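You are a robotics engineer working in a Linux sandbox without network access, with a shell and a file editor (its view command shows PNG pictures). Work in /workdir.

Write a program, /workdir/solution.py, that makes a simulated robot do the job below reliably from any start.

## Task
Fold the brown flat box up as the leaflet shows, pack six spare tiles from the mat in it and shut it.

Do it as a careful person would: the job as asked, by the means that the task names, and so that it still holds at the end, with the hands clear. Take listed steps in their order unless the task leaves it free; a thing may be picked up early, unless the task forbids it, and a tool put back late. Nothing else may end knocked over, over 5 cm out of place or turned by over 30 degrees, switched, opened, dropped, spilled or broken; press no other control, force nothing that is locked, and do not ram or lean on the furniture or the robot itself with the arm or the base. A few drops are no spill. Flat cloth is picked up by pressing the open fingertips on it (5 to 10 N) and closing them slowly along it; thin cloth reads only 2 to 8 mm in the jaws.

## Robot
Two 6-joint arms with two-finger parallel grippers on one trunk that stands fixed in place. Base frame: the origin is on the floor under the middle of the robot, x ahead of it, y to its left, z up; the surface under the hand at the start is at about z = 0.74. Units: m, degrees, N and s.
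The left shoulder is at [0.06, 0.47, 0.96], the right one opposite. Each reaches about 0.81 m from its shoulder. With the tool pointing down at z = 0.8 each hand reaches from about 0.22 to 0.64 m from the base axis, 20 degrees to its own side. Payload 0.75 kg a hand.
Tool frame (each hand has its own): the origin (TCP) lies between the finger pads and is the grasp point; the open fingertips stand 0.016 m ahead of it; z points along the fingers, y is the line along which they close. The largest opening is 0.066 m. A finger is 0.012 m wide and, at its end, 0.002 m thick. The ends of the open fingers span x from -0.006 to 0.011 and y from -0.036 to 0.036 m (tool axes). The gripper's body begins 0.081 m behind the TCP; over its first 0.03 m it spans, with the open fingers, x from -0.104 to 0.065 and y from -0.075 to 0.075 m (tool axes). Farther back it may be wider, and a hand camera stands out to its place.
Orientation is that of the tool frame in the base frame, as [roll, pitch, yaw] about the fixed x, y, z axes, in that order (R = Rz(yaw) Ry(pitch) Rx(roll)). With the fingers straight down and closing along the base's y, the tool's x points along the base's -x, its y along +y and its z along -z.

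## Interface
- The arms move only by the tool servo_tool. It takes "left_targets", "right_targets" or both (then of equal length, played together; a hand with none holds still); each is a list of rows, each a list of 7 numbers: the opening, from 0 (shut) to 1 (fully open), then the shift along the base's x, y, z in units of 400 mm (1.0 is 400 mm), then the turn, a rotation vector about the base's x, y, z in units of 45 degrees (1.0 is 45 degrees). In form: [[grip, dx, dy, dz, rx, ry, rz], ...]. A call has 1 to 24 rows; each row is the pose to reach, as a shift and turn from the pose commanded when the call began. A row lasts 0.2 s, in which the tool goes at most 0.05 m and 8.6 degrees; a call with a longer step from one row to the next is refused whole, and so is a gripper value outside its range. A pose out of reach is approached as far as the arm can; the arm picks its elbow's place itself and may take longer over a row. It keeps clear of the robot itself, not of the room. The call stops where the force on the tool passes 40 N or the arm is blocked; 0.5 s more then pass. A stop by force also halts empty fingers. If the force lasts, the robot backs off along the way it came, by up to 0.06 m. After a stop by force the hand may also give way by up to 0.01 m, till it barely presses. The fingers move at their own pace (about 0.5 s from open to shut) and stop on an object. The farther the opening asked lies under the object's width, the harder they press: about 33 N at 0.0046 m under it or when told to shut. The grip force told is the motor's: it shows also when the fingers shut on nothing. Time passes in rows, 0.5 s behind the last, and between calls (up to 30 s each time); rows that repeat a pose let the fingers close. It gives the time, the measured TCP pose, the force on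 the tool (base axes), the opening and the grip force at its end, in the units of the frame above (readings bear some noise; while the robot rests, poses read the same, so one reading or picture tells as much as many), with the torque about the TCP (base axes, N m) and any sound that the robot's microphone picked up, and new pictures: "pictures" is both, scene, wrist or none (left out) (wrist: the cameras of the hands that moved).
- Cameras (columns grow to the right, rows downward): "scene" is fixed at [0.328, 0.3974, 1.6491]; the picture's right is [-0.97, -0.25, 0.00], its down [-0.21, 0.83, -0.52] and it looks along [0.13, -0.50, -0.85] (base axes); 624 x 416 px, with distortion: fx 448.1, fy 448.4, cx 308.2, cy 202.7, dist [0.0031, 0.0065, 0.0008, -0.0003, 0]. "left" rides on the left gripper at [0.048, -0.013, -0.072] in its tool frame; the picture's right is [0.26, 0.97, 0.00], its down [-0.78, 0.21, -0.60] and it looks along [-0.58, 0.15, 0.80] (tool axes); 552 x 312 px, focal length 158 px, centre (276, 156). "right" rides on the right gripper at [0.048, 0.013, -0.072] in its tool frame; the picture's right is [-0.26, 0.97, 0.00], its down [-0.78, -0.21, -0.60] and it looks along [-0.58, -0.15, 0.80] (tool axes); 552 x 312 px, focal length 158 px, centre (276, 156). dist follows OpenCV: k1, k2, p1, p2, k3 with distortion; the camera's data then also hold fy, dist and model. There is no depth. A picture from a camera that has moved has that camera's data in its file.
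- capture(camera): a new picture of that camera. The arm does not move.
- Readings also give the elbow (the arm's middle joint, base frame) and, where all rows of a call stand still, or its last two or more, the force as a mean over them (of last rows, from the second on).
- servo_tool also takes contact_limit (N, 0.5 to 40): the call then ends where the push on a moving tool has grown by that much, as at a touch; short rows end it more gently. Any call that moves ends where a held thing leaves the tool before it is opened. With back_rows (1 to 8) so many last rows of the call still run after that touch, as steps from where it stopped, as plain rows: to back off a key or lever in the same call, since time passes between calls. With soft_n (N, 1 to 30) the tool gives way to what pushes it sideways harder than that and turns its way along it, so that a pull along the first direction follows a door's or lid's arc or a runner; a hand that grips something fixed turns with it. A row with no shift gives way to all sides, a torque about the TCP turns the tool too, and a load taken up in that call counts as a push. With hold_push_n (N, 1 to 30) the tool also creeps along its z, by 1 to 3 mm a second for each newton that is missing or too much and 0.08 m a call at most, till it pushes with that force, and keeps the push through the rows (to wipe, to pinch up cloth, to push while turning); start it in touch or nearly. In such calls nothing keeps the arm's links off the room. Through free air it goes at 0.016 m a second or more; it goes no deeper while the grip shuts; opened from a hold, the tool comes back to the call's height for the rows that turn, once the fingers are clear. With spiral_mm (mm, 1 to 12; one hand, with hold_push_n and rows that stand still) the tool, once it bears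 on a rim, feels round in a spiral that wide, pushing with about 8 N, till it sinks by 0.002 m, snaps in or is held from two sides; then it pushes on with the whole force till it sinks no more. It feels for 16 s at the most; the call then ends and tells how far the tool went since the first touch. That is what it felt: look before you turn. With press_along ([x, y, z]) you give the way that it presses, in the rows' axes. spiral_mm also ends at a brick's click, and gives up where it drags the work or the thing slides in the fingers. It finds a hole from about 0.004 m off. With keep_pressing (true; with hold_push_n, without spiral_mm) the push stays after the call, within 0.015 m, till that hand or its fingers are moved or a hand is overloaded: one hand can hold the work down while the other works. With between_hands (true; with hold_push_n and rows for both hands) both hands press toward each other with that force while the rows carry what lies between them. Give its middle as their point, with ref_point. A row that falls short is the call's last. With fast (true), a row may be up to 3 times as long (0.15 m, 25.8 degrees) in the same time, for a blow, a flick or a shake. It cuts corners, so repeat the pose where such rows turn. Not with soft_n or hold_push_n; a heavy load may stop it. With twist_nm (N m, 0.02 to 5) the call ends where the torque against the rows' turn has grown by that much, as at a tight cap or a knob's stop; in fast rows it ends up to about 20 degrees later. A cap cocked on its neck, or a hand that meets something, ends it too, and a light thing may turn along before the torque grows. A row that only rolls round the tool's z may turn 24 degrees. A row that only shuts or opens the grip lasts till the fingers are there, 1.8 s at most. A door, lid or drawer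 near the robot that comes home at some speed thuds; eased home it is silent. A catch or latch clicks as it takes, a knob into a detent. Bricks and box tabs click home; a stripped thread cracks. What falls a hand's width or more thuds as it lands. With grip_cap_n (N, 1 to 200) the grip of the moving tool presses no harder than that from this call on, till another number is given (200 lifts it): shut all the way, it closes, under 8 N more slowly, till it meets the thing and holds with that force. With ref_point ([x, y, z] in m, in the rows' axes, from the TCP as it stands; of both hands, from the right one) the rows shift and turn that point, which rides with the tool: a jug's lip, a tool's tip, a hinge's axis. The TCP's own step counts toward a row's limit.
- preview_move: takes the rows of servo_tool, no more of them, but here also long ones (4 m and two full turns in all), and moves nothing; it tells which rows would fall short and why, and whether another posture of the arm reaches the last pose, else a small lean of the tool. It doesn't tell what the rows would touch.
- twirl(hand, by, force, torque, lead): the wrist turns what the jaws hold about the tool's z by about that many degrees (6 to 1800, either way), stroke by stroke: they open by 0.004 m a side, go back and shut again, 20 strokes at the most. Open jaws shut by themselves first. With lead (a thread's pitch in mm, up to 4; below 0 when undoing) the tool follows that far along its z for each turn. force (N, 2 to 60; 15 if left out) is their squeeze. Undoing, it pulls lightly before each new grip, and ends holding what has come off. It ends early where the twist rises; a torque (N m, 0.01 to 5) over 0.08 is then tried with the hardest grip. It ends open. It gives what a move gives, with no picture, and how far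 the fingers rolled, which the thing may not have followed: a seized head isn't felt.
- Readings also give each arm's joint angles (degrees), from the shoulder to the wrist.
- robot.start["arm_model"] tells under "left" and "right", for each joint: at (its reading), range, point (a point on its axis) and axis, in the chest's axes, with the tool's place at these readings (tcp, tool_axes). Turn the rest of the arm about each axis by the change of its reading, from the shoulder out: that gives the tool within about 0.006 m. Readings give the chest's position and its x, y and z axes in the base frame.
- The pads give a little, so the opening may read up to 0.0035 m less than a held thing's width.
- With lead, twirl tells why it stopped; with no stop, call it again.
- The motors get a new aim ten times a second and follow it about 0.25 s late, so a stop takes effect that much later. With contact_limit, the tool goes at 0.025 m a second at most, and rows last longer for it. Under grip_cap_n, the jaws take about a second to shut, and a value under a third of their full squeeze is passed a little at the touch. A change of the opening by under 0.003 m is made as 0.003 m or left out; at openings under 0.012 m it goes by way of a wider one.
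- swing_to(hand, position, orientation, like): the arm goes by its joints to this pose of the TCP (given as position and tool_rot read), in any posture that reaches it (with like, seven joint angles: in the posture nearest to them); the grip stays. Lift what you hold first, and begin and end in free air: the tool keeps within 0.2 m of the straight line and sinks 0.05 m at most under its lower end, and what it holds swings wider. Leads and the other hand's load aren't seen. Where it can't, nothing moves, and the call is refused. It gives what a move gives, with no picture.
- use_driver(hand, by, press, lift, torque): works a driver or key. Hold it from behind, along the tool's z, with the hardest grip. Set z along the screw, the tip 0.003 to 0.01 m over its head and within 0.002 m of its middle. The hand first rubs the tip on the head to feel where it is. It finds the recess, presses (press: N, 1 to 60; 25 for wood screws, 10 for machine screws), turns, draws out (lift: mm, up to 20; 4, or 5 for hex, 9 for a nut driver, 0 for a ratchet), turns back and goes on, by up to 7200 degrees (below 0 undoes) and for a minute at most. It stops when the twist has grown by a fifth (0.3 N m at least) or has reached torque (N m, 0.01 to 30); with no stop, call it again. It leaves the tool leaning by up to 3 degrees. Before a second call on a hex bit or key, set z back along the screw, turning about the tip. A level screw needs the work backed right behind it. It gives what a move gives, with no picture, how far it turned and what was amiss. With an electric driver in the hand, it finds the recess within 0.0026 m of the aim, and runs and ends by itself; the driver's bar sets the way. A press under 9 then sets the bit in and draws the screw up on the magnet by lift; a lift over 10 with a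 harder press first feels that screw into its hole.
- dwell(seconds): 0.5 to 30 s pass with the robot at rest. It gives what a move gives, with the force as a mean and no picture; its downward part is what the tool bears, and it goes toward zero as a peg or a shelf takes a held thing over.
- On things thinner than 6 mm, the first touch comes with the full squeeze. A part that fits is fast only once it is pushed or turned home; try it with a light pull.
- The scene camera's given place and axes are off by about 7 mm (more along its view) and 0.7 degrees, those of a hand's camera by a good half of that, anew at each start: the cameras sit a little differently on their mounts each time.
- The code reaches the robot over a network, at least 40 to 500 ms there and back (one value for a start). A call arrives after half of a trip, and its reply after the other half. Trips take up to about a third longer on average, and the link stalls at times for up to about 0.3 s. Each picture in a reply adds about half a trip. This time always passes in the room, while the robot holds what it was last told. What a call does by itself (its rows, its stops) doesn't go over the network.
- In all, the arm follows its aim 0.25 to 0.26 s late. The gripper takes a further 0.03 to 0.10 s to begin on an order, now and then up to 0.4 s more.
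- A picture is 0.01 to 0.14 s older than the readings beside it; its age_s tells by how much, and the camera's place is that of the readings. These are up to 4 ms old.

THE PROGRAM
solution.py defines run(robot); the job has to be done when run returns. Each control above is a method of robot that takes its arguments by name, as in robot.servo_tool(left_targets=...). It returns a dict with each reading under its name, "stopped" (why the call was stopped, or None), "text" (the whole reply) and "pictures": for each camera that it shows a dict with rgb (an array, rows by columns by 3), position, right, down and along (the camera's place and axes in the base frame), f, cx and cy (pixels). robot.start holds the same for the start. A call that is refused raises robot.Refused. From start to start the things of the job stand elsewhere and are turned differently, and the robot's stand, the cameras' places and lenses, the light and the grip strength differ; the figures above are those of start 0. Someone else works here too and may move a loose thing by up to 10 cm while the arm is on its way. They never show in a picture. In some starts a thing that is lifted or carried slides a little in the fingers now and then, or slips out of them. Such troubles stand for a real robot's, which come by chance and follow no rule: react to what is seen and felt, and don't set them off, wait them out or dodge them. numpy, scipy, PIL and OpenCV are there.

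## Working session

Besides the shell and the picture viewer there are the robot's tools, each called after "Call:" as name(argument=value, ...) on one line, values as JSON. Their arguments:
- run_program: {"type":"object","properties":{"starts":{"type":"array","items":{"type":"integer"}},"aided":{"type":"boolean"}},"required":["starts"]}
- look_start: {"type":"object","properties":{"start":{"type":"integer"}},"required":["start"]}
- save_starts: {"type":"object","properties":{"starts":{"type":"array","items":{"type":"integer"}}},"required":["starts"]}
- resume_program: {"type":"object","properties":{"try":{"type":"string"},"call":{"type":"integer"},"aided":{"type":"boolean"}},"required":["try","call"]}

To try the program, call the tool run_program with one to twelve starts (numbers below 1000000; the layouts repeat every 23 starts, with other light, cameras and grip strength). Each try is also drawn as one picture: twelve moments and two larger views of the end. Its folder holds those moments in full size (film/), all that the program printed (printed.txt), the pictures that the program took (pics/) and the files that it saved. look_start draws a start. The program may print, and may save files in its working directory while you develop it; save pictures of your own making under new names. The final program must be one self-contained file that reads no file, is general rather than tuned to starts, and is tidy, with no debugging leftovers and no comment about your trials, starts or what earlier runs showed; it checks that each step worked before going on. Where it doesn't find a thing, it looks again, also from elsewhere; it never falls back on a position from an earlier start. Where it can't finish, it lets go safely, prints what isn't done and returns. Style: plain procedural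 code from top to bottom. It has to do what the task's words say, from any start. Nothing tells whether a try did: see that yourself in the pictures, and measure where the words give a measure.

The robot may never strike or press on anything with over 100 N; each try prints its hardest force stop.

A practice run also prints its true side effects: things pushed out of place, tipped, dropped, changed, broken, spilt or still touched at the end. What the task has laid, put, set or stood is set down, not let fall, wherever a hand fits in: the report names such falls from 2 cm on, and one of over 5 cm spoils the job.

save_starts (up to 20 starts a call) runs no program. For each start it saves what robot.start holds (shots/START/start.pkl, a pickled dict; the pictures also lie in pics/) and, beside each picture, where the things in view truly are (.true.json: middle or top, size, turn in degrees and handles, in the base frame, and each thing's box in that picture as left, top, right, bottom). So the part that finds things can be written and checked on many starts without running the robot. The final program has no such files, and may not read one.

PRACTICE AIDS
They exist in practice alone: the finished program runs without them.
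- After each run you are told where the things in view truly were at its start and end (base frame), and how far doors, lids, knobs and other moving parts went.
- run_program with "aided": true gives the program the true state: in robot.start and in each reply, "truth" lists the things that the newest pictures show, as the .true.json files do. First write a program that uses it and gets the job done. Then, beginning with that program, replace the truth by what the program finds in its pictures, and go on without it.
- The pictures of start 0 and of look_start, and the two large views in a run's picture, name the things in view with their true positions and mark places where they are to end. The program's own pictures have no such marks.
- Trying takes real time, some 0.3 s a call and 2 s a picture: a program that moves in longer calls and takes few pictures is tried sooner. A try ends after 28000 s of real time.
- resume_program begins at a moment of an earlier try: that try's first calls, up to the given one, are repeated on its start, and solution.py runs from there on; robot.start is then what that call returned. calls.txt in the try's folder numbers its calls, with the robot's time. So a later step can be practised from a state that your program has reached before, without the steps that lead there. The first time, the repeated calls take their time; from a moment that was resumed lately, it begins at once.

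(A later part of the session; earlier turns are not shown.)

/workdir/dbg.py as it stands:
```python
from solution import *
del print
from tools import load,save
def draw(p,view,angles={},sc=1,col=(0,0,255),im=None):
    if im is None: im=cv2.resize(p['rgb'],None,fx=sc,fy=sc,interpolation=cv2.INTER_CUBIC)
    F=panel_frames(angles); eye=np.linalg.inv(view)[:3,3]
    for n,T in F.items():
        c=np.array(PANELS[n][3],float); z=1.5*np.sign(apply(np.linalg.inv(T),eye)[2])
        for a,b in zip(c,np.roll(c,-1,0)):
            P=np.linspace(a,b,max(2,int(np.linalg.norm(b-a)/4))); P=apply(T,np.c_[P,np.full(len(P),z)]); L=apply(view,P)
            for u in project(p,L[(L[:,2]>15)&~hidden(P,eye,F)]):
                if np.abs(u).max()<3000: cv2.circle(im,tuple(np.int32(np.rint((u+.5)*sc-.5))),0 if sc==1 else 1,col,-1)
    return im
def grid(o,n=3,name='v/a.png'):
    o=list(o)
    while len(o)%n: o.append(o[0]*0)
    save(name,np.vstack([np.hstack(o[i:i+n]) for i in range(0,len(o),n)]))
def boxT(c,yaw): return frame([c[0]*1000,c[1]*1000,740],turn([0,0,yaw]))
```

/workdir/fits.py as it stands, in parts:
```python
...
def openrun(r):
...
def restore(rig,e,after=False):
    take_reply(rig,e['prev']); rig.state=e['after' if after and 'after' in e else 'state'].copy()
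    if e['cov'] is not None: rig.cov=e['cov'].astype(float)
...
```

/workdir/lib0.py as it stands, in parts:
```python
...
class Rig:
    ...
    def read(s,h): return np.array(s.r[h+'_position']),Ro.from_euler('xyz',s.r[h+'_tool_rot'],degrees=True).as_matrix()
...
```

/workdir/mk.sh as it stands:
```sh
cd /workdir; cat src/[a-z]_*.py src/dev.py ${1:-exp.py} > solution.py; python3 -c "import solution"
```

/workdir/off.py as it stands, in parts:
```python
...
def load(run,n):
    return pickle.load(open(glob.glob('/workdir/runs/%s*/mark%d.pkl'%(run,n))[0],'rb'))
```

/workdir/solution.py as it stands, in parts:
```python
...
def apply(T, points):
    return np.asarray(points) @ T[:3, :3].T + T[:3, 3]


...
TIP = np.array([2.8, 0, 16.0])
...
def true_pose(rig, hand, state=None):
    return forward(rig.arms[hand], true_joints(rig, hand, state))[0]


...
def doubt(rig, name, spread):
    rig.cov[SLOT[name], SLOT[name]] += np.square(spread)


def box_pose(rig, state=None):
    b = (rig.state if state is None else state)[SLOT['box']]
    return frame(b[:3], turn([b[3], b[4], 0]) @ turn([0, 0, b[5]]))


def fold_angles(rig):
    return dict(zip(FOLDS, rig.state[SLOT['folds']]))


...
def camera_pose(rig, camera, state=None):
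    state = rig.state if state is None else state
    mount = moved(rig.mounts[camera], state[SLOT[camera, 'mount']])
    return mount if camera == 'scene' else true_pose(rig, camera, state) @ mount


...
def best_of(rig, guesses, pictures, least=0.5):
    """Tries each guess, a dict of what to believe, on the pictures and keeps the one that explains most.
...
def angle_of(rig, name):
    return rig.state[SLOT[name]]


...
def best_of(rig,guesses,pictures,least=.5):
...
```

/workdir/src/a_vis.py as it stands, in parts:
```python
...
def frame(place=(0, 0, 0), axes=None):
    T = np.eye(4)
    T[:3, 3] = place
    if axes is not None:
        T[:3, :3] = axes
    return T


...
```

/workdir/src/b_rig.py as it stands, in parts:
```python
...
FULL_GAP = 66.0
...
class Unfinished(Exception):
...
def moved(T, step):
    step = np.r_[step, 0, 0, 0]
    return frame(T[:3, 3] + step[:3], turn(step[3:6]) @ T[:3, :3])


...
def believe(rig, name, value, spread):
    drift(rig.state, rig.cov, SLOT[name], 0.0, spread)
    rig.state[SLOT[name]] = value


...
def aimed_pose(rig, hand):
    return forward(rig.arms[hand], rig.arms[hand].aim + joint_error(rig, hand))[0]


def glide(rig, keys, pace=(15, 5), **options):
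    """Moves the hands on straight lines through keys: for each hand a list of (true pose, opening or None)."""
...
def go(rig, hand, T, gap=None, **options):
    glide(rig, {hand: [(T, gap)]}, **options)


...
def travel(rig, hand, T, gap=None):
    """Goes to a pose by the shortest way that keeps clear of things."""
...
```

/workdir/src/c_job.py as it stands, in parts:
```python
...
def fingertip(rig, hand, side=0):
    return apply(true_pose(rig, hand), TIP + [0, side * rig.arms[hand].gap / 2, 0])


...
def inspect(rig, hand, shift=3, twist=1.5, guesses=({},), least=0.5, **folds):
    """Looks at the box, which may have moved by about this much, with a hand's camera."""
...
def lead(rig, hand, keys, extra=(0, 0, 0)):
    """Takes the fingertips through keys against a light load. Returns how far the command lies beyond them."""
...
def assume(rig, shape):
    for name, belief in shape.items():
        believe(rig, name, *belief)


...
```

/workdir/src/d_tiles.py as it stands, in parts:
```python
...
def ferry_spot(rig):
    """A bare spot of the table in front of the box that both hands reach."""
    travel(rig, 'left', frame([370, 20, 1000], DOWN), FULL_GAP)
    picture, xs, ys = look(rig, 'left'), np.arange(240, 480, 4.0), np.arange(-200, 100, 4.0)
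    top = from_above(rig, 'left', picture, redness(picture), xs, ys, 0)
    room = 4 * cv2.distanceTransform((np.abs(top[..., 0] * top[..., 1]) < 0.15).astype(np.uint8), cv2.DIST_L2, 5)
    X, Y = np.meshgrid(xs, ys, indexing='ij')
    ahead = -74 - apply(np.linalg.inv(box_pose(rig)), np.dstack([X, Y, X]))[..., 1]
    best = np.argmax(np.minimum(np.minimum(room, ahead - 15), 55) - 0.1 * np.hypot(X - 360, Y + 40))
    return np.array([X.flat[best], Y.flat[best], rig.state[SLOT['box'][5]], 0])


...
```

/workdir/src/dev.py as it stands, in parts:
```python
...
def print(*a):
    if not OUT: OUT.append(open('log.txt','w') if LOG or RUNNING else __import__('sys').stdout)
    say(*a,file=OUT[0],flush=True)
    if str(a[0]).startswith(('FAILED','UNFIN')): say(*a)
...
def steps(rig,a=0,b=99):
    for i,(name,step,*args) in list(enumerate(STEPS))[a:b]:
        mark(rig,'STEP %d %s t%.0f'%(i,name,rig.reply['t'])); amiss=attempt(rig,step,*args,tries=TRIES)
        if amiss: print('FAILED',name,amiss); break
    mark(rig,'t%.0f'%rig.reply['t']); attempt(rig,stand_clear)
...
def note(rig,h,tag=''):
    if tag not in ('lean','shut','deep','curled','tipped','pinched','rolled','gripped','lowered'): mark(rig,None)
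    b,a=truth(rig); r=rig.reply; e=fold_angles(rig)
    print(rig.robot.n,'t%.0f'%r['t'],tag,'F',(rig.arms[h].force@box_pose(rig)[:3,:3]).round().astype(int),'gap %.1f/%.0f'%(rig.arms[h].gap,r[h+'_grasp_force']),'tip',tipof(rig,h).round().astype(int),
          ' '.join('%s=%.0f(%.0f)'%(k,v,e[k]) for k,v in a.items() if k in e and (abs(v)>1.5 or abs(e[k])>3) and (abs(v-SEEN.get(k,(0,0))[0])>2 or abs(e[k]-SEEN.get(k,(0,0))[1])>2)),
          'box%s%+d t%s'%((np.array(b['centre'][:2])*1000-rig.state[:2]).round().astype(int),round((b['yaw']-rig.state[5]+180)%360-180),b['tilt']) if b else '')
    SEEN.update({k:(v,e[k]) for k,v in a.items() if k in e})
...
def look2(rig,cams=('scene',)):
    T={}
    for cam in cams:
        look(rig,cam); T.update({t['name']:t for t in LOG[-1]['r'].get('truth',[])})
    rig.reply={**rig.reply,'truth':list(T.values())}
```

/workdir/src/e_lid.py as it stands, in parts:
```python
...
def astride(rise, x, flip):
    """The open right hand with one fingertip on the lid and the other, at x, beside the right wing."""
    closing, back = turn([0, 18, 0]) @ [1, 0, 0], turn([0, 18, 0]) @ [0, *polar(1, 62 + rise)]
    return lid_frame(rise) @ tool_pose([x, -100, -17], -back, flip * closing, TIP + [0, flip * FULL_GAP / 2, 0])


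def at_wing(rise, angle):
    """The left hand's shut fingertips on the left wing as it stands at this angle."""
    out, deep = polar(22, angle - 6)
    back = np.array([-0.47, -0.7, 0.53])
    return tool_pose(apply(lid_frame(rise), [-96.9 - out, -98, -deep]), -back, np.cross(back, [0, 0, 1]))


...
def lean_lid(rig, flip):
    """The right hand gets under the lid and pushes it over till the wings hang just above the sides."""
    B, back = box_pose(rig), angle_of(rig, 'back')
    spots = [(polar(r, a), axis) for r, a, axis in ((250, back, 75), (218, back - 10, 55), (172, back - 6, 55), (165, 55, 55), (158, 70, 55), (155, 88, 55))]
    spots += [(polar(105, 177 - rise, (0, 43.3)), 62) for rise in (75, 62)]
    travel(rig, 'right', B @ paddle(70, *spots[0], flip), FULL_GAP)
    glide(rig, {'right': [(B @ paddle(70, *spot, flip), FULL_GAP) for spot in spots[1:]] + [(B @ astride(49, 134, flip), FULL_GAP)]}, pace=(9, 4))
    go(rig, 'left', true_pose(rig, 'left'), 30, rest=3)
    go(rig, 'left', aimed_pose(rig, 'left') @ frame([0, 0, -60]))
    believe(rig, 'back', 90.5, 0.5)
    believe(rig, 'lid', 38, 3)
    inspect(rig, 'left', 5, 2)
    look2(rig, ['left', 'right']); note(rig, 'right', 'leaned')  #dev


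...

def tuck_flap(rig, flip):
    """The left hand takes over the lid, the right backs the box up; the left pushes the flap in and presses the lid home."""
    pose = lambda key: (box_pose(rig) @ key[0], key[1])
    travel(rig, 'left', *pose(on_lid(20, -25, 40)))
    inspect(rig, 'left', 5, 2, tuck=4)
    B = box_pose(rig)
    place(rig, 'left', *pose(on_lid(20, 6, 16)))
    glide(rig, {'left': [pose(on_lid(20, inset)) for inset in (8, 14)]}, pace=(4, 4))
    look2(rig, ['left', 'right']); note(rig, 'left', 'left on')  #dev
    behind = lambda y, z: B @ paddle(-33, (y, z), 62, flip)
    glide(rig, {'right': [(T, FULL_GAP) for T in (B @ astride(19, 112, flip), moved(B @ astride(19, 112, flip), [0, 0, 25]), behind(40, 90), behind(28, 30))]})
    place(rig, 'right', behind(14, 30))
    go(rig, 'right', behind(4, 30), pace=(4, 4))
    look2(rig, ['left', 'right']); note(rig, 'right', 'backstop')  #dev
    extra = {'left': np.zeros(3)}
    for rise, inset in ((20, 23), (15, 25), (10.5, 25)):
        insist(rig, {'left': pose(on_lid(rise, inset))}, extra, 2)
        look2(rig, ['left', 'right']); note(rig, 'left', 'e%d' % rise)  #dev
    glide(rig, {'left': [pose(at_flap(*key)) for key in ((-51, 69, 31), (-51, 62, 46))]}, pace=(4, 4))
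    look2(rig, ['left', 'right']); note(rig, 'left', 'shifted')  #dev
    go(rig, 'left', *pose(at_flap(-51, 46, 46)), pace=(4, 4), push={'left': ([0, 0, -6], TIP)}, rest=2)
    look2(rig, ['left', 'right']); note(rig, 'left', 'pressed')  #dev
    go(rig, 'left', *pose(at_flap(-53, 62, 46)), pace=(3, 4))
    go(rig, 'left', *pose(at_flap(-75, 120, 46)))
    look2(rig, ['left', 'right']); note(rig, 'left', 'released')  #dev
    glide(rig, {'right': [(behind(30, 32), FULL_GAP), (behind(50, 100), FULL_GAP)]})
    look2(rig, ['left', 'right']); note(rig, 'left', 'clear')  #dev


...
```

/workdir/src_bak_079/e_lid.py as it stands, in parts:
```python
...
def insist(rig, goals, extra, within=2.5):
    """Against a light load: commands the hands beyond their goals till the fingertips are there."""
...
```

```bash
cd /workdir && for s in 28 47 53; do echo "== $s"; awk '/STEP 13/{f=1} f' runs/087_start$s/log.txt | cut -c1-170 | head -32; done; cat fits.py forces.py off.py brief.sh
```

```text
== 28
MARK 951 STEP 13 shutting the lid t1609
961 t1626 moved F [ 1  0 -2] gap 61.7/0 tip [103  -4  81]  box[1 2]+1 t0
971 t1648 held F [ 3 11 18] gap 2.3/32 tip [-102  -24   28]  box[-2  5]-2 t0
980 t1661 pinch F [ 2 -1  1] gap 2.3/12 tip [ -1 265  21]  box[0 1]+1 t0
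984 t1668 lifted F [6 2 2] gap 2.5/12 tip [  0 105 193] tuck=53(69) lid=14(0) bearL=88(82) box[0 1]+1 t0
987 t1675 rest F [ 0  0 -2] gap 40.4/0 tip [  3 208 168] tuck=60(66) bearL=83(82) box[1 4]+0 t0
996 t1694 leaned F [-3  2  0] gap 66.0/0 tip [ 95   7 118] lid=36(38) box[1 5]+0 t0
   miss {'left': array([11.7, -2.4,  5.2]), 'right': array([-2.4,  1. ,  2.9])} {'left': array([0., 0., 0.]), 'right': array([0., 0., 0.])}
   miss {'left': array([ 7.9, -1.1,  3.8]), 'right': array([-1.2,  0. ,  0.8])} {'left': array([11.7, -2.4,  5.2]), 'right': array([-2.4,  1. ,  2.9])}
   miss {'left': array([2.9, 0.4, 2. ]), 'right': array([-0.4,  0. , -0.8])} {'left': array([19.6, -3.4,  9. ]), 'right': array([-3.6,  1. ,  3.7])}
   miss {'left': array([0.9, 0.7, 2. ]), 'right': array([ 0.1,  0.2, -1.1])} {'left': array([22.5, -3.1, 11. ]), 'right': array([-4. ,  1. ,  2.9])}
1007 t1712 wings in F [-9  0 -5] gap 0.0/25 tip [-97  -5 105] wingL=101(50) wingR=107(56) box[-5  5]+1 t0
1010 t1715 e33 F [-5 -2 -1] gap 0.0/24 tip [-96 -21  82] wingL=112(50) lid=53(38) box[-3  7]+1 t0
1014 t1719 e19 F [ 0  0 -2] gap 0.0/25 tip [-131  -20   90] wingR=87(87) wingL=87(87) lid=68(69) box[-3  6]+1 t0
1021 t1732 left on F [-3 -9  2] gap 31.3/1 tip [  0 -56  81] tuck=77(63) lid=71(69) box[0 2]+1 t0
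1028 t1741 backstop F [-4  3 -3] gap 66.0/0 tip [ 0 81 32] back=89(90) bearL=90(82) box[0 2]+1 t0
   miss {'left': array([-1. ,  1.3, -0.2])} {'left': array([0., 0., 0.])}
1031 t1743 e20 F [-3 -9  1] gap 31.3/1 tip [  1 -48  78] tuck=99(63) box[0 2]+1 t0
   miss {'left': array([-0.8,  0.1, -4.3])} {'left': array([0., 0., 0.])}
   miss {'left': array([-0.9,  0.5,  0.4])} {'left': array([-0.8,  0.1, -4.3])}
1035 t1745 e15 F [ 1 -3  4] gap 31.7/2 tip [  1 -49  68] lid=77(69) box[0 2]+1 t0
   miss {'left': array([-0.8, -0.6,  2.3])} {'left': array([-0.8,  0.1, -4.3])}
   miss {'left': array([-0.8, -0.4,  2.9])} {'left': array([-1.6, -0.5, -2. ])}
  call 1038 stopped in row 1 (left hand): the held thing left the tool; the commanded pose is now the measured one
   miss {'left': array([1.9, 2.6, 3. ])} {'left': array([-2.5, -1. ,  0.9])}
   miss {'left': array([ 1.1, -2.1, -3.7])} {'left': array([-0.5,  1.6,  3.9])}
   miss {'left': array([-0.6, -1.9, -2.5])} {'left': array([ 0.6, -0.5,  0.2])}
   miss {'left': array([-1. , -1. , -0.2])} {'left': array([-0. , -2.4, -2.3])}
1044 t1754 e10 F [0 2 0] gap 31.6/2 tip [  1 -49  60] tuck=98(63) back=87(90) lid=83(69) box[-1  3]+0 t0
1047 t1757 shifted F [2 7 0] gap 46.2/1 tip [  2 -66  54] tuck=93(63) box[-1  3]+0 t0
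1050 t1760 pressed F [-1 -2  7] gap 45.8/0 tip [  1 -74  30] tuck=87(63) box[-1  3]+0 t0
1054 t1764 released F [ 2  5 -2] gap 45.8/0 tip [  3 -93 106] lid=93(69) box[-1  3]+0 t0
== 47
MARK 818 STEP 13 shutting the lid t1389
826 t1405 moved F [ 1  0 -4] gap 61.7/0 tip [100  -2  81]  box[-2 -6]+0 t0
836 t1426 held F [ 1 10 14] gap 1.9/33 tip [-101  -31   28]  box[-7  2]+1 t0
842 t1437 pinch F [ 6 -5  2] gap 2.3/14 tip [  0 262  19] tuck=64(70) box[-5  0]-1 t0
846 t1444 lifted F [ 3  1 -1] gap 2.3/14 tip [ -2 104 191] tuck=53(70) lid=12(0) bearL=88(82) box[-6  1]-2 t0
849 t1451 rest F [ 1  0 -3] gap 40.3/0 tip [ -7 211 167] tuck=59(62) bearL=83(82) box[-2  1]+0 t0
858 t1472 leaned F [-2  2  0] gap 65.9/0 tip [100   7 118] lid=37(38) box[-5 -1]+0 t0
   miss {'left': array([12.8, -1.2,  5. ]), 'right': array([-5. ,  1.7,  2.8])} {'left': array([0., 0., 0.]), 'right': array([0., 0., 0.])}
   miss {'left': array([ 8.4, -0.7,  3.8]), 'right': array([-0.6,  0.7,  1.5])} {'left': array([12.8, -1.2,  5. ]), 'right': array([-5. ,  1.7,  2.8])}
   miss {'left': array([-0.7,  0.3,  2.5]), 'right': array([ 0.3, -0.5,  0.2])} {'left': array([21.2, -1.9,  8.8]), 'right': array([-5.6,  2.5,  4.3])}
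   miss {'left': array([-1.4,  0.3,  0.5]), 'right': array([ 0.4, -1.4, -2.1])} {'left': array([20.5, -1.7, 11.3]), 'right': array([-5.3,  1.9,  4.5])}
   miss {'left': array([-1.2,  1. , -0.2]), 'right': array([ 1.7, -0.4, -1.1])} {'left': array([19.1, -1.3, 11.8]), 'right': array([-5. ,  0.5,  2.4])}
869 t1490 wings in F [-8 -3 -5] gap 0.0/25 tip [-95  -6 107] wingL=125(48) wingR=76(37) tuck=55(62) bearR=90(84) bearL=90(82) box[1 6]-2 t0
872 t1493 e33 F [-5  0  1] gap 0.0/26 tip [-101  -17   91] wingL=118(48) lid=44(38) tuck=60(62) box[ 3 13]-2 t0
  call 873 stopped in row 5 (right hand): the force on the tool passed its limit at 44 N (the readings are from after the stop); the commanded pose is now the measured on
MISHAP 873 a move was cut short: stopped in row 5 (right hand): the force on the tool passed its limit at 44 N (the readings are from after the stop); the commanded pose 
   FIX 885 wingL 70 55
   FIX 885 wingR 45 37
   FIX 886 wingL 70 57
   FIX 886 wingR 45 36
[(0, 0, 0, 0.46), (21.7, 37, 3, 0.61), (40.2, 52, 13, 0.87), (40.3, 49, 19, 0.88), (39.2, 45, 25, 0.86), (19.7, 55, 54, 0.61), (14.1, 90, 64, 0.7), (22.7, 92, 86, 0.7), (
890 t1538 lid seen 49 19 F [4 2 0] gap 65.9/0 tip [101 -78 129] bearR=86(84) wingR=45(46) back=46(49) lid=22(19) box[-2 -5]+0 t0
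899 t1556 moved F [ 1 -1 -3] gap 62.5/0 tip [101   1  80]  box[-3 -2]+0 t0
908 t1577 held F [-1 -6 17] gap 1.7/33 tip [-101  -23   27] bearL=86(82) box[-3 -5]+0 t0
   FIX 917 wingL 70 53
   FIX 917 tuck 61 73
919 t1603 leaned F [-2  1  0] gap 65.9/0 tip [101   4 118] wingL=70(53) lid=40(40) tuck=61(73) box[-4 -6]+0 t0
   miss {'left': array([ 8.8, -1.7,  4.7]), 'right': array([-5.2,  1.4,  1.8])} {'left': array([0., 0., 0.]), 'right': array([0., 0., 0.])}
   miss {'left': array([ 6. , -1. ,  3.6]), 'right': array([0.4, 1.3, 1.8])} {'left': array([ 8.8, -1.7,  4.7]), 'right': array([-5.2,  1.4,  1.8])}
   miss {'left': array([-1.8,  1.1,  0.9]), 'right': array([ 1.9, -1.6, -3. ])} {'left': array([14.8, -2.7,  8.3]), 'right': array([-4.7,  2.8,  3.6])}
   miss {'left': array([-1.6,  0.8,  0.4]), 'right': array([ 1.7, -1.1, -1.9])} {'left': array([13. , -1.6,  9.2]), 'right': array([-2.9,  1.2,  0.5])}
   miss {'left': array([-1.5,  0.8, -0.3]), 'right': array([ 1. , -0.5, -0.6])} {'left': array([11.4, -0.9,  9.6]), 'right': array([-1.1,  0.1, -1.4])}
== 53
MARK 945 STEP 13 shutting the lid t1774
955 t1794 moved F [ 1  0 -3] gap 62.3/0 tip [101  -6  80]  box[-3 -8]+1 t0
964 t1817 held F [ 2  7 16] gap 2.2/30 tip [-103  -24   31] sideL=92(89) box[-7  0]-3 t0
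   FIX 966 tuck 72 63
973 t1832 pinch F [1 0 1] gap 2.2/13 tip [  0 265  20] tuck=65(63) box[-5 -8]+0 t0
977 t1840 lifted F [3 2 1] gap 2.2/13 tip [  0 103 191] tuck=51(63) lid=12(0) bearL=88(83) box[-5 -8]+0 t0
980 t1847 rest F [ 0  0 -3] gap 40.3/0 tip [ -1 208 168] tuck=60(64) bearL=84(83) box[-2 -5]+1 t0
990 t1869 leaned F [-2  2 -1] gap 66.0/0 tip [101   1 118] lid=39(40) box[-5 -4]+0 t0
   miss {'left': array([10.3, -1.2,  5.7]), 'right': array([-2.7,  0.4,  1.9])} {'left': array([0., 0., 0.]), 'right': array([0., 0., 0.])}
   miss {'left': array([4.7, 0.2, 5.8]), 'right': array([ 0.2, -0.2,  1.1])} {'left': array([10.3, -1.2,  5.7]), 'right': array([-2.7,  0.4,  1.9])}
   miss {'left': array([-0.6,  0.6,  3.4]), 'right': array([ 1.4,  0.3, -0.9])} {'left': array([15. , -0.9, 11.5]), 'right': array([-2.5,  0.2,  2.9])}
   miss {'left': array([-1.4, -1.2, -2.4]), 'right': array([ 1.4, -0.1, -2. ])} {'left': array([14.4, -0.4, 15. ]), 'right': array([-1.1,  0.4,  2. ])}
   miss {'left': array([-1.9,  0.1, -2.1]), 'right': array([-0.1,  0.1, -0.7])} {'left': array([13. , -1.5, 12.6]), 'right': array([0.2, 0.3, 0. ])}
   miss {'left': array([-0.9,  1.1, -1.1]), 'right': array([-1.1,  0.5,  1.7])} {'left': array([11.1, -1.5, 10.4]), 'right': array([ 0.1,  0.4, -0.6])}
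1003 t1892 wings in F [-4  0  0] gap 0.0/23 tip [-95  -6 108] wingL=100(44) wingR=90(57) bearR=90(83) bearL=90(83) box[-6 -1]+0 t0
1006 t1896 e33 F [-4 -2  0] gap 0.0/23 tip [-100  -19   86] wingL=91(44) lid=55(40) box[-6 -1]+0 t0
1010 t1901 e19 F [ 0  1 -2] gap 0.0/23 tip [-132  -20   91] wingR=87(87) wingL=87(87) lid=69(69) box[-6 -1]+0 t0
1019 t1917 left on F [-2 -7  2] gap 31.3/0 tip [ -1 -56  82] tuck=72(63) lid=71(69) back=90(90) box[-1 -4]+1 t0
1026 t1928 backstop F [-4  4 -2] gap 66.0/0 tip [ 0 82 33] tuck=75(63) box[-1 -4]+1 t0
   miss {'left': array([ 0.4,  1.5, -0.5])} {'left': array([0., 0., 0.])}
1029 t1930 e20 F [-2 -9  1] gap 31.3/0 tip [  0 -49  79] tuck=95(63) box[-1 -4]+1 t0
   miss {'left': array([ 0.6,  0.6, -2.4])} {'left': array([0., 0., 0.])}
   miss {'left': array([ 0.2, -1.6,  0.3])} {'left': array([ 0.6,  0.6, -2.4])}
1033 t1934 e15 F [-2 -6  3] gap 31.3/3 tip [  0 -47  68] tuck=104(63) lid=76(69) box[-1 -4]+0 t0
   miss {'left': array([ 0.9, -1.5, -1.1])} {'left': array([ 0.6,  0.6, -2.4])}
   miss {'left': array([ 0.5, -0.4,  1.2])} {'left': array([ 1.5, -0.9, -3.5])}
1037 t1938 e10 F [1 7 1] gap 31.3/2 tip [  0 -50  58] tuck=96(63) lid=81(69) box[-1 -4]+0 t0
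  call 1038 stopped in row 1 (left hand): the held thing left the tool; the commanded pose is now the measured one
1041 t1944 shifted F [ 2  7 -1] gap 46.5/1 tip [  1 -66  55]  box[-2 -3]+0 t0
1044 t1948 pressed F [-3 -4  9] gap 46.2/0 tip [ -1 -74  32] tuck=87(63) lid=93(69) box[-2 -3]+0 t0
1048 t1953 released F [ 1  5 -1] gap 45.9/0 tip [  1 -93 105]  box[-2 -3]+0 t0
1051 t1956 clear F [ 1  4 -3] gap 45.9/0 tip [  2 -94 106]  box[-2 -3]+0 t0
import sys,glob,pickle,types
from dbg import *
def openrun(r):
    run=r if '/' in str(r) else sorted(glob.glob('runs/%s*'%r if '_' in str(r) else 'runs/%03d_*'%int(r)))[-1] if r!='l' else sorted(glob.glob('runs/*'))[-1]
    if '/' in str(r): run=r
    st,L,s,c=pickle.load(open(run+'/log.pkl','rb'))
    if 'arm_model' not in st or 'pictures' not in st or len(st['pictures'])<3:
        rig=pickle.load(open(sorted(glob.glob(run+'/mark*.pkl'))[0],'rb'))
    else: rig=set_up(types.SimpleNamespace(start=st))
    r=st
    for e in L:
        if 'left_position' in e['r']: r=e['r']
        e['prev']=r
    return rig,L
def restore(rig,e,after=False):
    take_reply(rig,e['prev']); rig.state=e['after' if after and 'after' in e else 'state'].copy()
    if e['cov'] is not None: rig.cov=e['cov'].astype(float)
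if __name__=='__main__':
    rig,L=openrun(sys.argv[1]); want=[int(a) for a in sys.argv[2:]]; o=[]
    caps=[e for e in L if e['r'].get('pictures')]
    if not want: print([(e['n'],list(e['r']['pictures'])[0][0],e.get('fit') and '%d/%.2f'%e['fit']) for e in caps])
    for e in caps:
        if e['n'] in want:
            restore(rig,e,True)
            for cam,p in e['r']['pictures'].items():
                sc=1.5 if len(want)<=4 else 1
                im=draw(p,np.linalg.inv(camera_pose(rig,cam))@box_pose(rig),fold_angles(rig),sc)
                im=cv2.resize(im,(int(552*sc),int(312*sc)),interpolation=cv2.INTER_AREA); cv2.putText(im,'%d %s'%(e['n'],e.get('fit') and '%d/%.2f'%e['fit']),(3,18),0,.6,(0,0,255),2); o.append(im)
    if o: grid(o,2 if len(want)<=4 else 3)
import sys,pickle,glob,numpy as np
np.set_printoptions(precision=0,suppress=True,linewidth=200)
d=glob.glob('runs/%s*'%sys.argv[1])[0]
start,LOG,_,_=pickle.load(open(d+'/log.pkl','rb'))
a,b=int(sys.argv[2]),int(sys.argv[3])
for e in LOG:
    if a<=e['n']<=b and e['name']!='capture':
        r=e['r']; k=e['k']
        hs=[h for h in ('left','right') if h+'_targets' in k]
        s='%d %s rows%d '%(e['n'],''.join(h[0] for h in hs),len(k.get(hs[0]+'_targets',[])) if hs else 0)
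        for h in ('left','right'):
            c=e['arms'][h]['command'][:3,3]; p=np.array(r[h+'_position'])*1000
            s+=' | %s F%s pos%s cmd-pos%s gap%.1f'%(h[0],np.array(r[h+'_force']),p,c-p,r[h+'_finger_gap']*1000)
        print(s, (r['stopped'] or '')[:30])
import pickle,glob,sys
from solution import *
del print
def load(run,n):
    return pickle.load(open(glob.glob('/workdir/runs/%s*/mark%d.pkl'%(run,n))[0],'rb'))
#!/bin/sh
# brief.sh RUNGLOB : the short story of each run
for d in runs/$1*; do echo "== $d"; grep -E "MARK|MISHAP|FAILED|UNFIN|NOFIT|FIX|measured |lid seen|click| slot " $d/log.txt | sed -E 's/ F \[[^]]*\] gap [^ ]* tip \[[^]]*\]//; s/MARK ([0-9]*) STEP ([0-9]*) .* (t[0-9]*)$/\n#\2 @\1 \3/; s/ box\[.*//; s/ true \[.*//; s/a move was cut short: //; s/ \(the readings.*//; s/^ *//' | cut -c1-${2:-70} | tr '\n' '|' | sed 's/||/\n/g'; echo; done
```

```bash
cd /workdir && python3 fits.py 087_start47 && python3 fits.py 087_start47 857 858 867 868 870 871 | tail -1; python3 - <<'E'
import pickle
st,L,_,_=pickle.load(open('/workdir/runs/087_start47/log.pkl','rb'))
for e in L:
    if 850<=e['n']<=874 and e['name']=='capture': print(e['n'],list(e['r']['pictures']),e.get('fit'))
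E
```

```text
[(4, 'l', None), (8, 'r', None), (12, 's', None), (16, 'r', '243/0.64'), (17, 'r', '183/0.70'), (19, 'r', '117/0.70'), (24, 'r', '87/0.73'), (44, 'r', '120/0.76'), (48, 'r', '88/0.74'), (66, 'r', '91/0.76'), (71, 'r', '67/0.75'), (87, 'r', '92/0.76'), (90, 'r', '122/0.74'), (93, 'r', '126/0.73'), (96, 'r', '95/0.74'), (101, 'r', '91/0.74'), (104, 'r', '65/0.63'), (107, 'r', '53/0.67'), (128, 'r', '122/0.71'), (132, 'r', '47/0.78'), (153, 'r', '93/0.72'), (156, 'r', '80/0.74'), (161, 'r', '86/0.76'), (169, 'l', '95/0.70'), (177, 'r', '83/0.71'), (188, 'r', '156/0.79'), (191, 'r', '93/0.72'), (194, 'r', '85/0.73'), (204, 'r', '172/0.78'), (207, 'r', '170/0.79'), (210, 'r', '150/0.76'), (221, 'l', '116/0.71'), (229, 'r', '92/0.72'), (240, 'r', '88/0.79'), (243, 'r', '90/0.76'), (246, 'r', '130/0.76'), (256, 'r', '85/0.80'), (263, 'r', '93/0.76'), (268, 'r', '93/0.72'), (270, 'r', '124/0.73'), (274, 'r', '87/0.68'), (294, 'r', '153/0.68'), (297, 'r', '81/0.73'), (311, 'r', '141/0.67'), (315, 'r', '88/0.74'), (320, 'r', '89/0.75'), (324, 'r', '81/0.76'), (332, 'l', '81/0.66'), (337, 'r', None), (339, 'r', None), (343, 'r', None), (345, 'r', None), (348, 'r', None), (351, 'r', None), (353, 'r', None), (355, 'r', None), (356, 'r', None), (361, 'r', None), (365, 'r', '113/0.79'), (368, 'r', None), (371, 'r', None), (374, 'r', None), (377, 'r', '67/0.84'), (382, 'r', '66/0.82'), (386, 'r', '43/0.85'), (394, 'l', '25/0.73'), (399, 'r', None), (401, 'r', None), (403, 'r', None), (405, 'r', None), (409, 'r', None), (413, 'r', None), (416, 'r', None), (418, 'r', None), (422, 'r', None), (426, 'r', None), (428, 'r', None), (430, 'r', None), (431, 'l', None), (437, 'r', '64/0.76'), (441, 'r', None), (444, 'r', None), (446, 'r', None), (448, 'r', None), (450, 'r', None),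 (461, 'r', '64/0.96'), (468, 'r', '88/0.83'), (475, 'r', '88/0.84'), (480, 'r', '45/0.65'), (485, 'r', '31/0.60'), (505, 'r', '86/0.77'), (508, 'r', '75/0.67'), (512, 'r', '60/0.70'), (532, 'r', '104/0.80'), (536, 'r', '53/0.79'), (550, 'r', '102/0.81'), (555, 'r', '53/0.75'), (558, 'r', '40/0.73'), (577, 'r', '75/0.82'), (580, 'r', '38/0.88'), (594, 'r', '82/0.73'), (597, 'r', '52/0.69'), (599, 'r', '92/0.83'), (603, 'r', '86/0.82'), (608, 'r', '87/0.81'), (615, 'l', None), (617, 'l', None), (620, 'l', None), (636, 'r', None), (649, 'r', '98/0.85'), (650, 'r', None), (651, 'l', None), (656, 'l', None), (672, 'r', None), (682, 'r', '90/0.86'), (683, 'r', None), (684, 'l', None), (688, 'l', None), (704, 'r', None), (713, 'r', '91/0.83'), (714, 'r', None), (715, 'l', None), (721, 'l', None), (735, 'r', None), (748, 'r', '116/0.87'), (749, 'r', None), (750, 'l', None), (754, 'l', None), (772, 'r', None), (781, 'r', '83/0.89'), (782, 'r', None), (783, 'l', None), (788, 'l', None), (804, 'r', None), (813, 'r', '71/0.87'), (814, 'r', None), (817, 'r', '115/0.83'), (818, 'r', None), (820, 'r', '90/0.77'), (826, 'r', '95/0.77'), (831, 'l', '74/0.71'), (839, 'r', '64/0.73'), (845, 'l', None), (846, 'r', None), (849, 'r', '79/0.83'), (856, 'l', '29/0.76'), (857, 'l', None), (858, 'r', None), (868, 'l', None), (869, 'r', None), (871, 'l', None), (872, 'r', None), (882, 's', None), (885, 'r', '68/0.74'), (886, 'r', '115/0.75'), (890, 'r', '78/0.88'), (893, 'r', '101/0.76'), (899, 'r', '93/0.77'), (905, 'l', '65/0.70'), (917, 'l', '39/0.69'), (918, 'l', None), (919, 'r', None), (928, 'l', None), (929, 'r', None), (931, 'l', None), (932, 'r', None), (944, 's', None), (947, 'r', '63/0.78'), (948, 'r', '114/0.77'), (951, 'r', '77/0.86'), (954, 'r', '98/0.78'), (959, 'r', '93/0.74'), (965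, 'l', '63/0.70'), (978, 'l', '38/0.64'), (979, 'l', None), (980, 'r', None), (988, 'l', None), (989, 'r', None), (991, 'l', None), (992, 'r', None)]
856 ['left'] (29, 0.7630277786795823)
857 ['left'] None
858 ['right'] None
868 ['left'] None
869 ['right'] None
871 ['left'] None
872 ['right'] None
```

```bash
cd /workdir && python3 fits.py 087_start47 856 858 868 869
```

```text
(no output)
```

View /workdir/v/a.png

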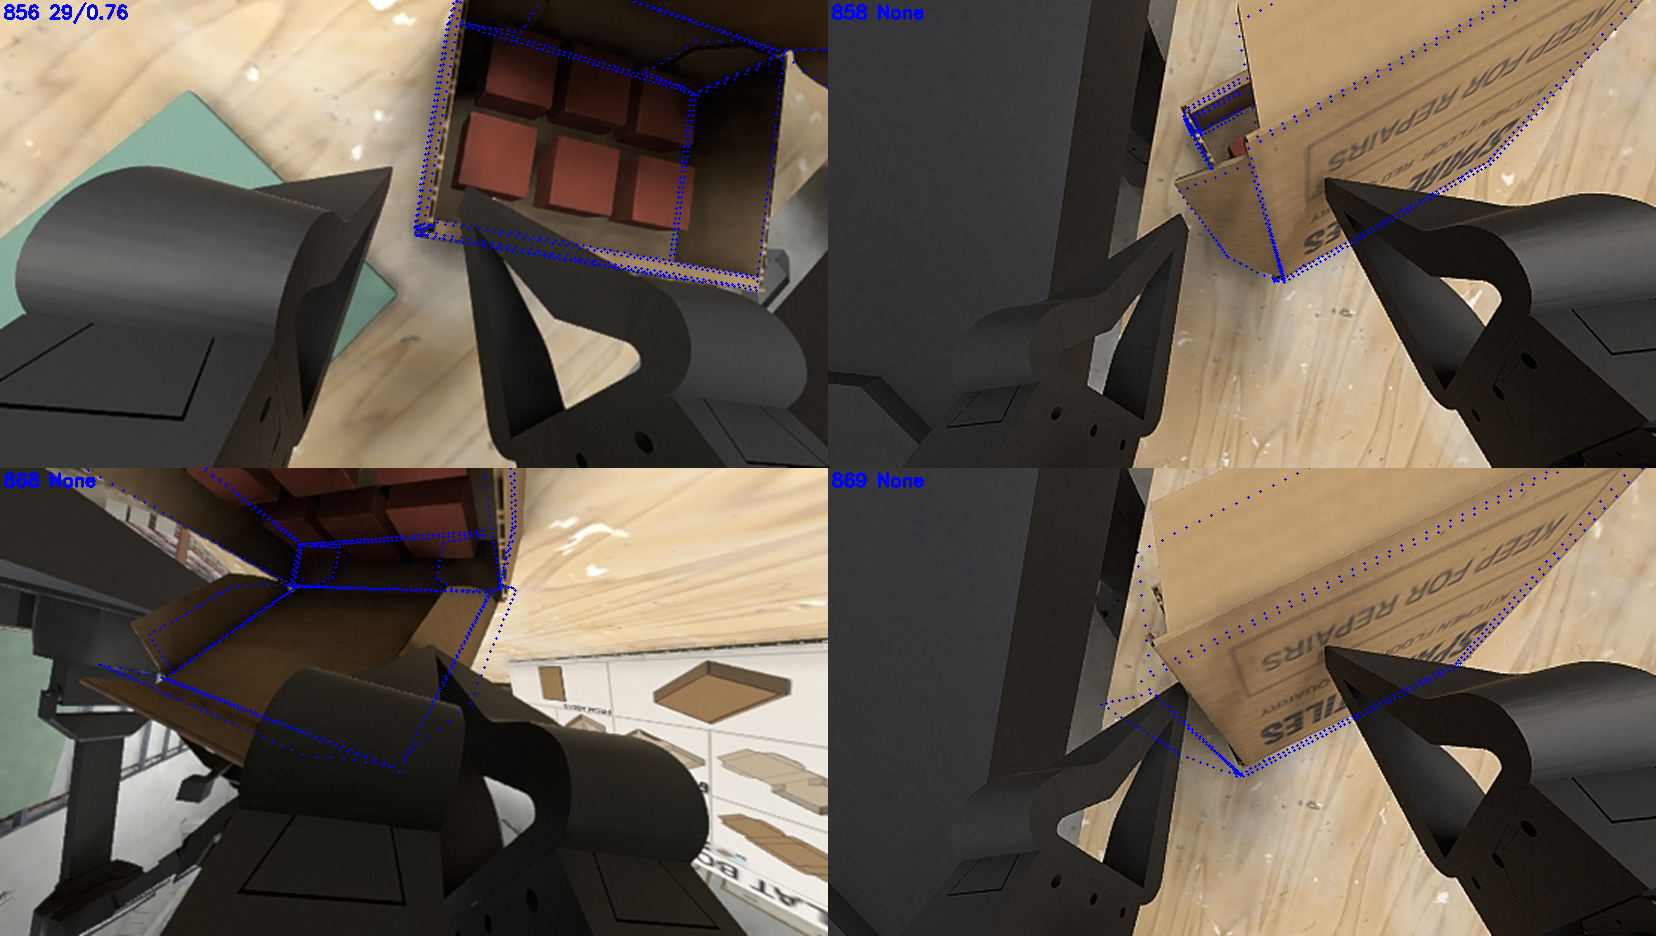

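```bash
cd /workdir && cat > t1.py <<'E'
from fits import *
import solution
o=[]
for run,ns in (('087_start47',(858,919,980)),('087_start28',(996,)),('087_start53',(990,))):
    rig,L=openrun(run); rig.robot=None
    for e in L:
        if e['n'] in ns:
            restore(rig,e); p=e['r']['pictures']['right']
            rel=lambda: np.linalg.inv(box_pose(rig))@true_pose(rig,'right')
            a=apply(rel(),TIP+[0,-33,0]); a2=apply(rel(),TIP+[0,33,0])
            doubt(rig,'box',[3,3,0,0,0,1.5]); doubt(rig,'lid',3); doubt(rig,'tuck',4); doubt(rig,'wingR',4)
            t=best_of(rig,[{}],{'right':p})
            print(run,e['n'],rig.fit,a.round(1),a2.round(1),apply(rel(),TIP+[0,-33,0]).round(1),{k:round(angle_of(rig,k)) for k in('back','lid','tuck','wingR')})
            im=draw(p,np.linalg.inv(camera_pose(rig,'right'))@box_pose(rig),fold_angles(rig),1); o.append(im)
grid(o,3)
E
python3 t1.py
```

```text
087_start47 858 (62, 0.8028470269683259) [131.1  -2.  110.9] [ 69.   15.6 125. ] [130.2   0.7 110.1] {'back': 90, 'lid': 36, 'tuck': 60, 'wingR': 40}
087_start47 919 (61, 0.7985226507470429) [131.9  -4.5 111.1] [ 69.5  12.1 124.7] [127.9  -5.5 110.4] {'back': 90, 'lid': 39, 'tuck': 69, 'wingR': 46}
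087_start47 980 (63, 0.8383389051961089) [135.1  -3.2 110.3] [ 72.8  13.6 124. ] [130.4  -3.8 109.7] {'back': 90, 'lid': 38, 'tuck': 62, 'wingR': 47}
087_start28 996 (54, 0.7705015283674328) [125.7  -2.4 111.3] [ 63.9  15.8 125.4] [127.    1.1 111.8] {'back': 90, 'lid': 35, 'tuck': 65, 'wingR': 59}
087_start53 990 (60, 0.7450194963401897) [131.7  -7.6 110.5] [ 69.6   9.9 124.7] [130.9  -2.6 110.4] {'back': 90, 'lid': 38, 'tuck': 64, 'wingR': 60}
```

View /workdir/v/a.png

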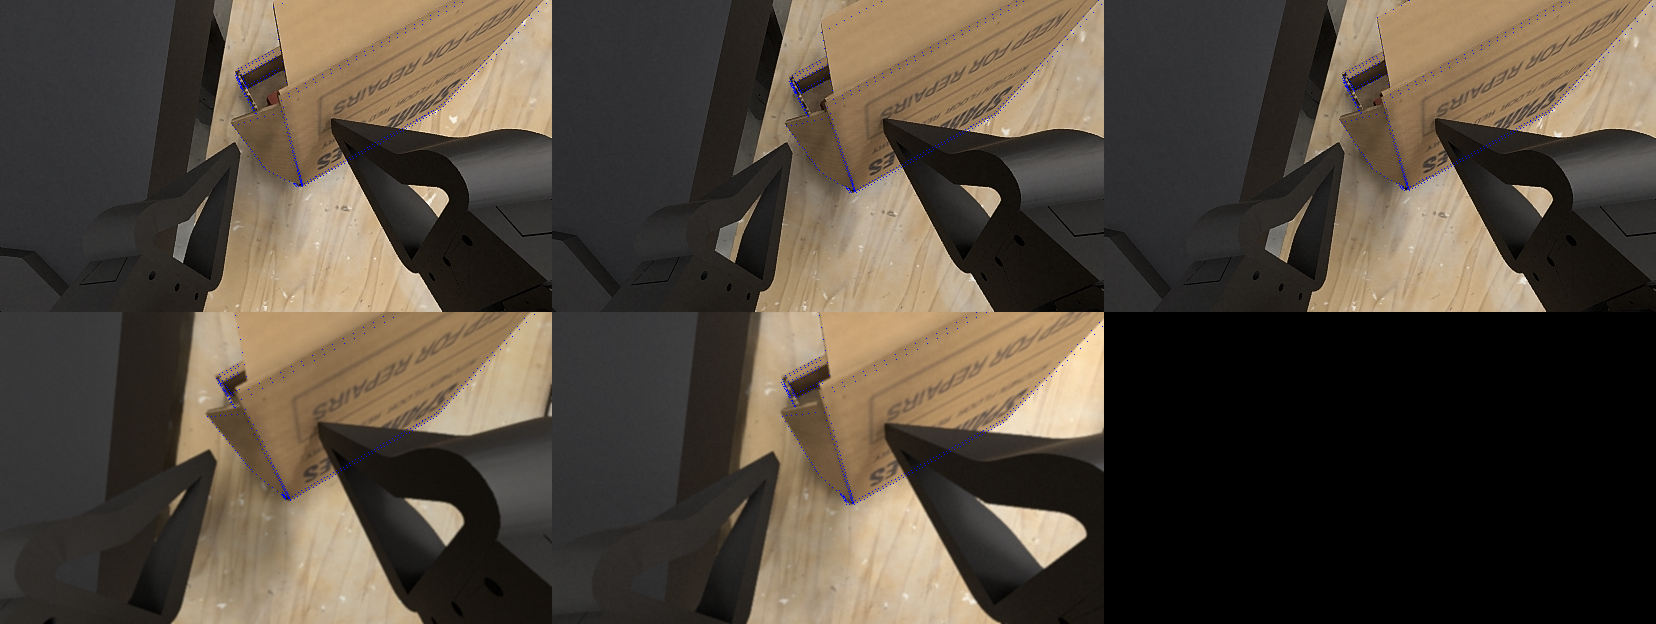

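```bash
cd /workdir && python3 - <<'E'
import re
p='src/e_lid.py'; s=open(p).read()
a=s.index("    go(rig, 'left', true_pose(rig, 'left'), 30, rest=3)\n    go(rig, 'left', aimed_pose(rig, 'left') @ frame([0, 0, -60]))\n    believe(rig, 'back', 90.5")
b=s.index("def tuck_flap")
s=s[:a]+'''    assume(rig, dict(back=(90.5, 0.5), lid=(38, 3)))
    inspect(rig, 'right', 2, 1, tuck=4, wingR=5)
    look2(rig, ['left', 'right']); note(rig, 'right', 'leaned')  #dev


def tuck_wings(rig, flip):
    """The right hand presses its wing in while the left still holds the box. Then the left presses the other wing in,
    and both lead them down between the sides. Each hand goes by where its own camera sees the box."""
    seen = {'right': box_pose(rig)}
    left = lambda rise, angle, more=(0, 0, 0): (moved(seen['left'] @ at_wing(rise + 2, angle), more), 0)
    right = lambda rise, x, more=(0, 0, 0): (moved(seen['right'] @ astride(rise, x, flip), more), FULL_GAP)
    extra = {'right': lead(rig, 'right', [right(49, 112), right(49, 95)])}
    believe(rig, 'wingR', 100, 5)
    go(rig, 'left', true_pose(rig, 'left'), 30, rest=3)
    go(rig, 'left', aimed_pose(rig, 'left') @ frame([0, 0, -60]))
    inspect(rig, 'left', 5, 2)
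    look2(rig, ['left', 'right']); note(rig, 'right', 'left off')  #dev
    seen['left'] = box_pose(rig)
    travel(rig, 'left', *left(49, 15))
    extra['left'] = lead(rig, 'left', [left(49, angle) for angle in (45, 72, 95)])
    believe(rig, 'wingL', 98, 5)
    inspect(rig, 'right', 4, 2, lid=2)
    seen['right'] = box_pose(rig)
    insist(rig, {'left': left(49, 99), 'right': right(49, 95)}, extra)
    look2(rig, ['left', 'right']); note(rig, 'left', 'wings in')  #dev
    glide(rig, {'left': [left(42, 99, 0.8 * extra['left']), left(33, 99, 0.5 * extra['left'])],
                'right': [right(rise, 95, extra['right']) for rise in (42, 33)]}, pace=(4, 4))
    look2(rig, ['left', 'right']); note(rig, 'left', 'e33 %.1f' % (fingertip(rig, 'right')[2] - apply(right(33, 95)[0], TIP)[2]))  #dev
    if fingertip(rig, 'right')[2] > apply(right(33, 95)[0], TIP)[2] + 10:
        raise Unfinished('a wing of the lid rests on its side')
    glide(rig, {'left': [left(33, 30, seen['left'][:3, :3] @ [-15, -10, 0])], 'right': [right(27, 104)]}, pace=(6, 4))
    go(rig, 'right', *right(19, 106), pace=(4, 4))
    assume(rig, dict(lid=(69, 3), wingL=(87, 0.01), wingR=(87, 0.01)))
    look2(rig, ['left', 'right']); note(rig, 'left', 'e19')  #dev


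'''+s[b:]
open(p,'w').write(s)
p='src/d_tiles.py'; s=open(p).read()
s=s.replace("room = 4 * cv2.distanceTransform((np.abs(top[..., 0] * top[..., 1]) < 0.15).astype(np.uint8), cv2.DIST_L2, 5)","room = 4 * np.minimum(cv2.distanceTransform((np.abs(top[..., 0] * top[..., 1]) < 0.15).astype(np.uint8), cv2.DIST_L2, 5), 99)")
open(p,'w').write(s)
E
cat > exp.py <<'E'
RESUME=('087_start47',818)
def experiment(rig):
    steps(rig,13)
E
sh mk.sh
```

```text
(no output)
```

Call:
resume_program(try="087_start47", call=818, aided=true)

```text
start 47: the program ran to its end; ended at 1596 s after 139 calls; force stops 0; side effects: none; picture: runs/088_start47/film.png
truly, at the start (base frame, m): brown flat box middle [0.419, -0.244, 0.741], turned 141.0 degrees; spare tile middle [0.459, 0.21, 0.757], turned 0.0 degrees; brown flat box inside top [0.418, -0.245, 0.743], turned 141.0 degrees; spare tile middle [0.382, 0.118, 0.757], turned 7.0 degrees; spare tile middle [0.375, 0.203, 0.757], turned 2.0 degrees; spare tile middle [0.388, 0.033, 0.757], turned 9.0 degrees; spare tile middle [0.472, 0.04, 0.757], turned -1.0 degrees; spare tile middle [0.465, 0.125, 0.757], turned 12.0 degrees; brown flat box right side middle [0.324, -0.166, 0.741], turned to 0.0 degrees (shut 90.0, open 0.0); brown flat box right front ear middle [0.386, -0.09, 0.741], turned to -0.0 degrees (shut 90.0, open 0.0); brown flat box right back ear middle [0.263, -0.239, 0.741], turned to 0.0 degrees (shut 90.0, open 0.0); brown flat box front wall middle [0.48, -0.17, 0.741], turned to -0.0 degrees (shut 90.0, open 0.0); brown flat box wall top middle [0.495, -0.15, 0.741], turned to -0.0 degrees (shut 90.0, open 0.0); brown flat box inner wall middle [0.511, -0.132, 0.741], turned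 to 0.0 degrees (shut 90.0, open 0.0); brown flat box back wall middle [0.358, -0.318, 0.741], turned to 0.0 degrees (shut 90.0, open 0.0); mat middle [0.423, 0.122, 0.744], turned 5.0 degrees
truly, at the end (base frame, m): brown flat box inside top [0.323, -0.165, 0.743], turned -136.0 degrees; brown flat box right lid wing middle [0.244, -0.246, 0.796], turned to -6.1 degrees (shut 90.0, open 0.0); brown flat box right back ear middle [0.316, -0.269, 0.763], turned to 89.4 degrees (shut 90.0, open 0.0); brown flat box right side middle [0.249, -0.235, 0.763], turned to 89.2 degrees (shut 90.0, open 0.0); brown flat box back wall middle [0.374, -0.217, 0.763], turned to 87.9 degrees (shut 90.0, open 0.0); brown flat box lid middle [0.327, -0.169, 0.794], turned to 84.3 degrees (shut 90.0, open 0.0); mat middle [0.423, 0.122, 0.744], turned 5.0 degrees; brown flat box lid flap middle [0.278, -0.119, 0.786], turned to 92.3 degrees (shut 90.0, open 0.0); brown flat box wall top middle [0.273, -0.113, 0.784], turned to 91.8 degrees (shut 90.0, open 0.0); brown flat box inner wall middle [0.275, -0.115, 0.763], turned to 87.3 degrees (shut 90.0, open 0.0); brown flat box front wall middle [0.27, -0.11, 0.763], turned to 89.3 degrees (shut 90.0, open 0.0); brown flat box left lid wing middle [0.406, -0.088, 0.796], turned to -6.0 degrees (shut 90.0, open 0.0); brown flat box left side middle [0.395, -0.093, 0.763], turned to 89.2 degrees (shut 90.0, open 0.0)
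truly, parts that move: brown flat box right side turns from 90 (shut) to 0 (open) degrees: 0 at the start, 0 to 140.8 on the way, 89.2 at the end; brown flat box right front ear turns from 90 (shut) to 0 (open) degrees: -0 at the start, -13.1 to 158.6 on the way, 89.5 at the end; brown flat box right back ear turns from 90 (shut) to 0 (open) degrees: 0 at the start, -13 to 159.8 on the way, 89.4 at the end; brown flat box front wall turns from 90 (shut) to 0 (open) degrees: -0 at the start, -1.2 to 89.9 on the way, 89.3 at the end; brown flat box wall top turns from 90 (shut) to 0 (open) degrees: -0 at the start, -0.1 to 106.8 on the way, 91.8 at the end; brown flat box inner wall turns from 90 (shut) to 0 (open) degrees: 0 at the start, -5.3 to 109 on the way, 87.3 at the end; brown flat box back wall turns from 90 (shut) to 0 (open) degrees: 0 at the start, -0.3 to 90.6 on the way, 87.9 at the end; brown flat box lid turns from 90 (shut) to 0 (open) degrees: 0 at the start, 0 to 91.4 on the way, 84.3 at the end
```

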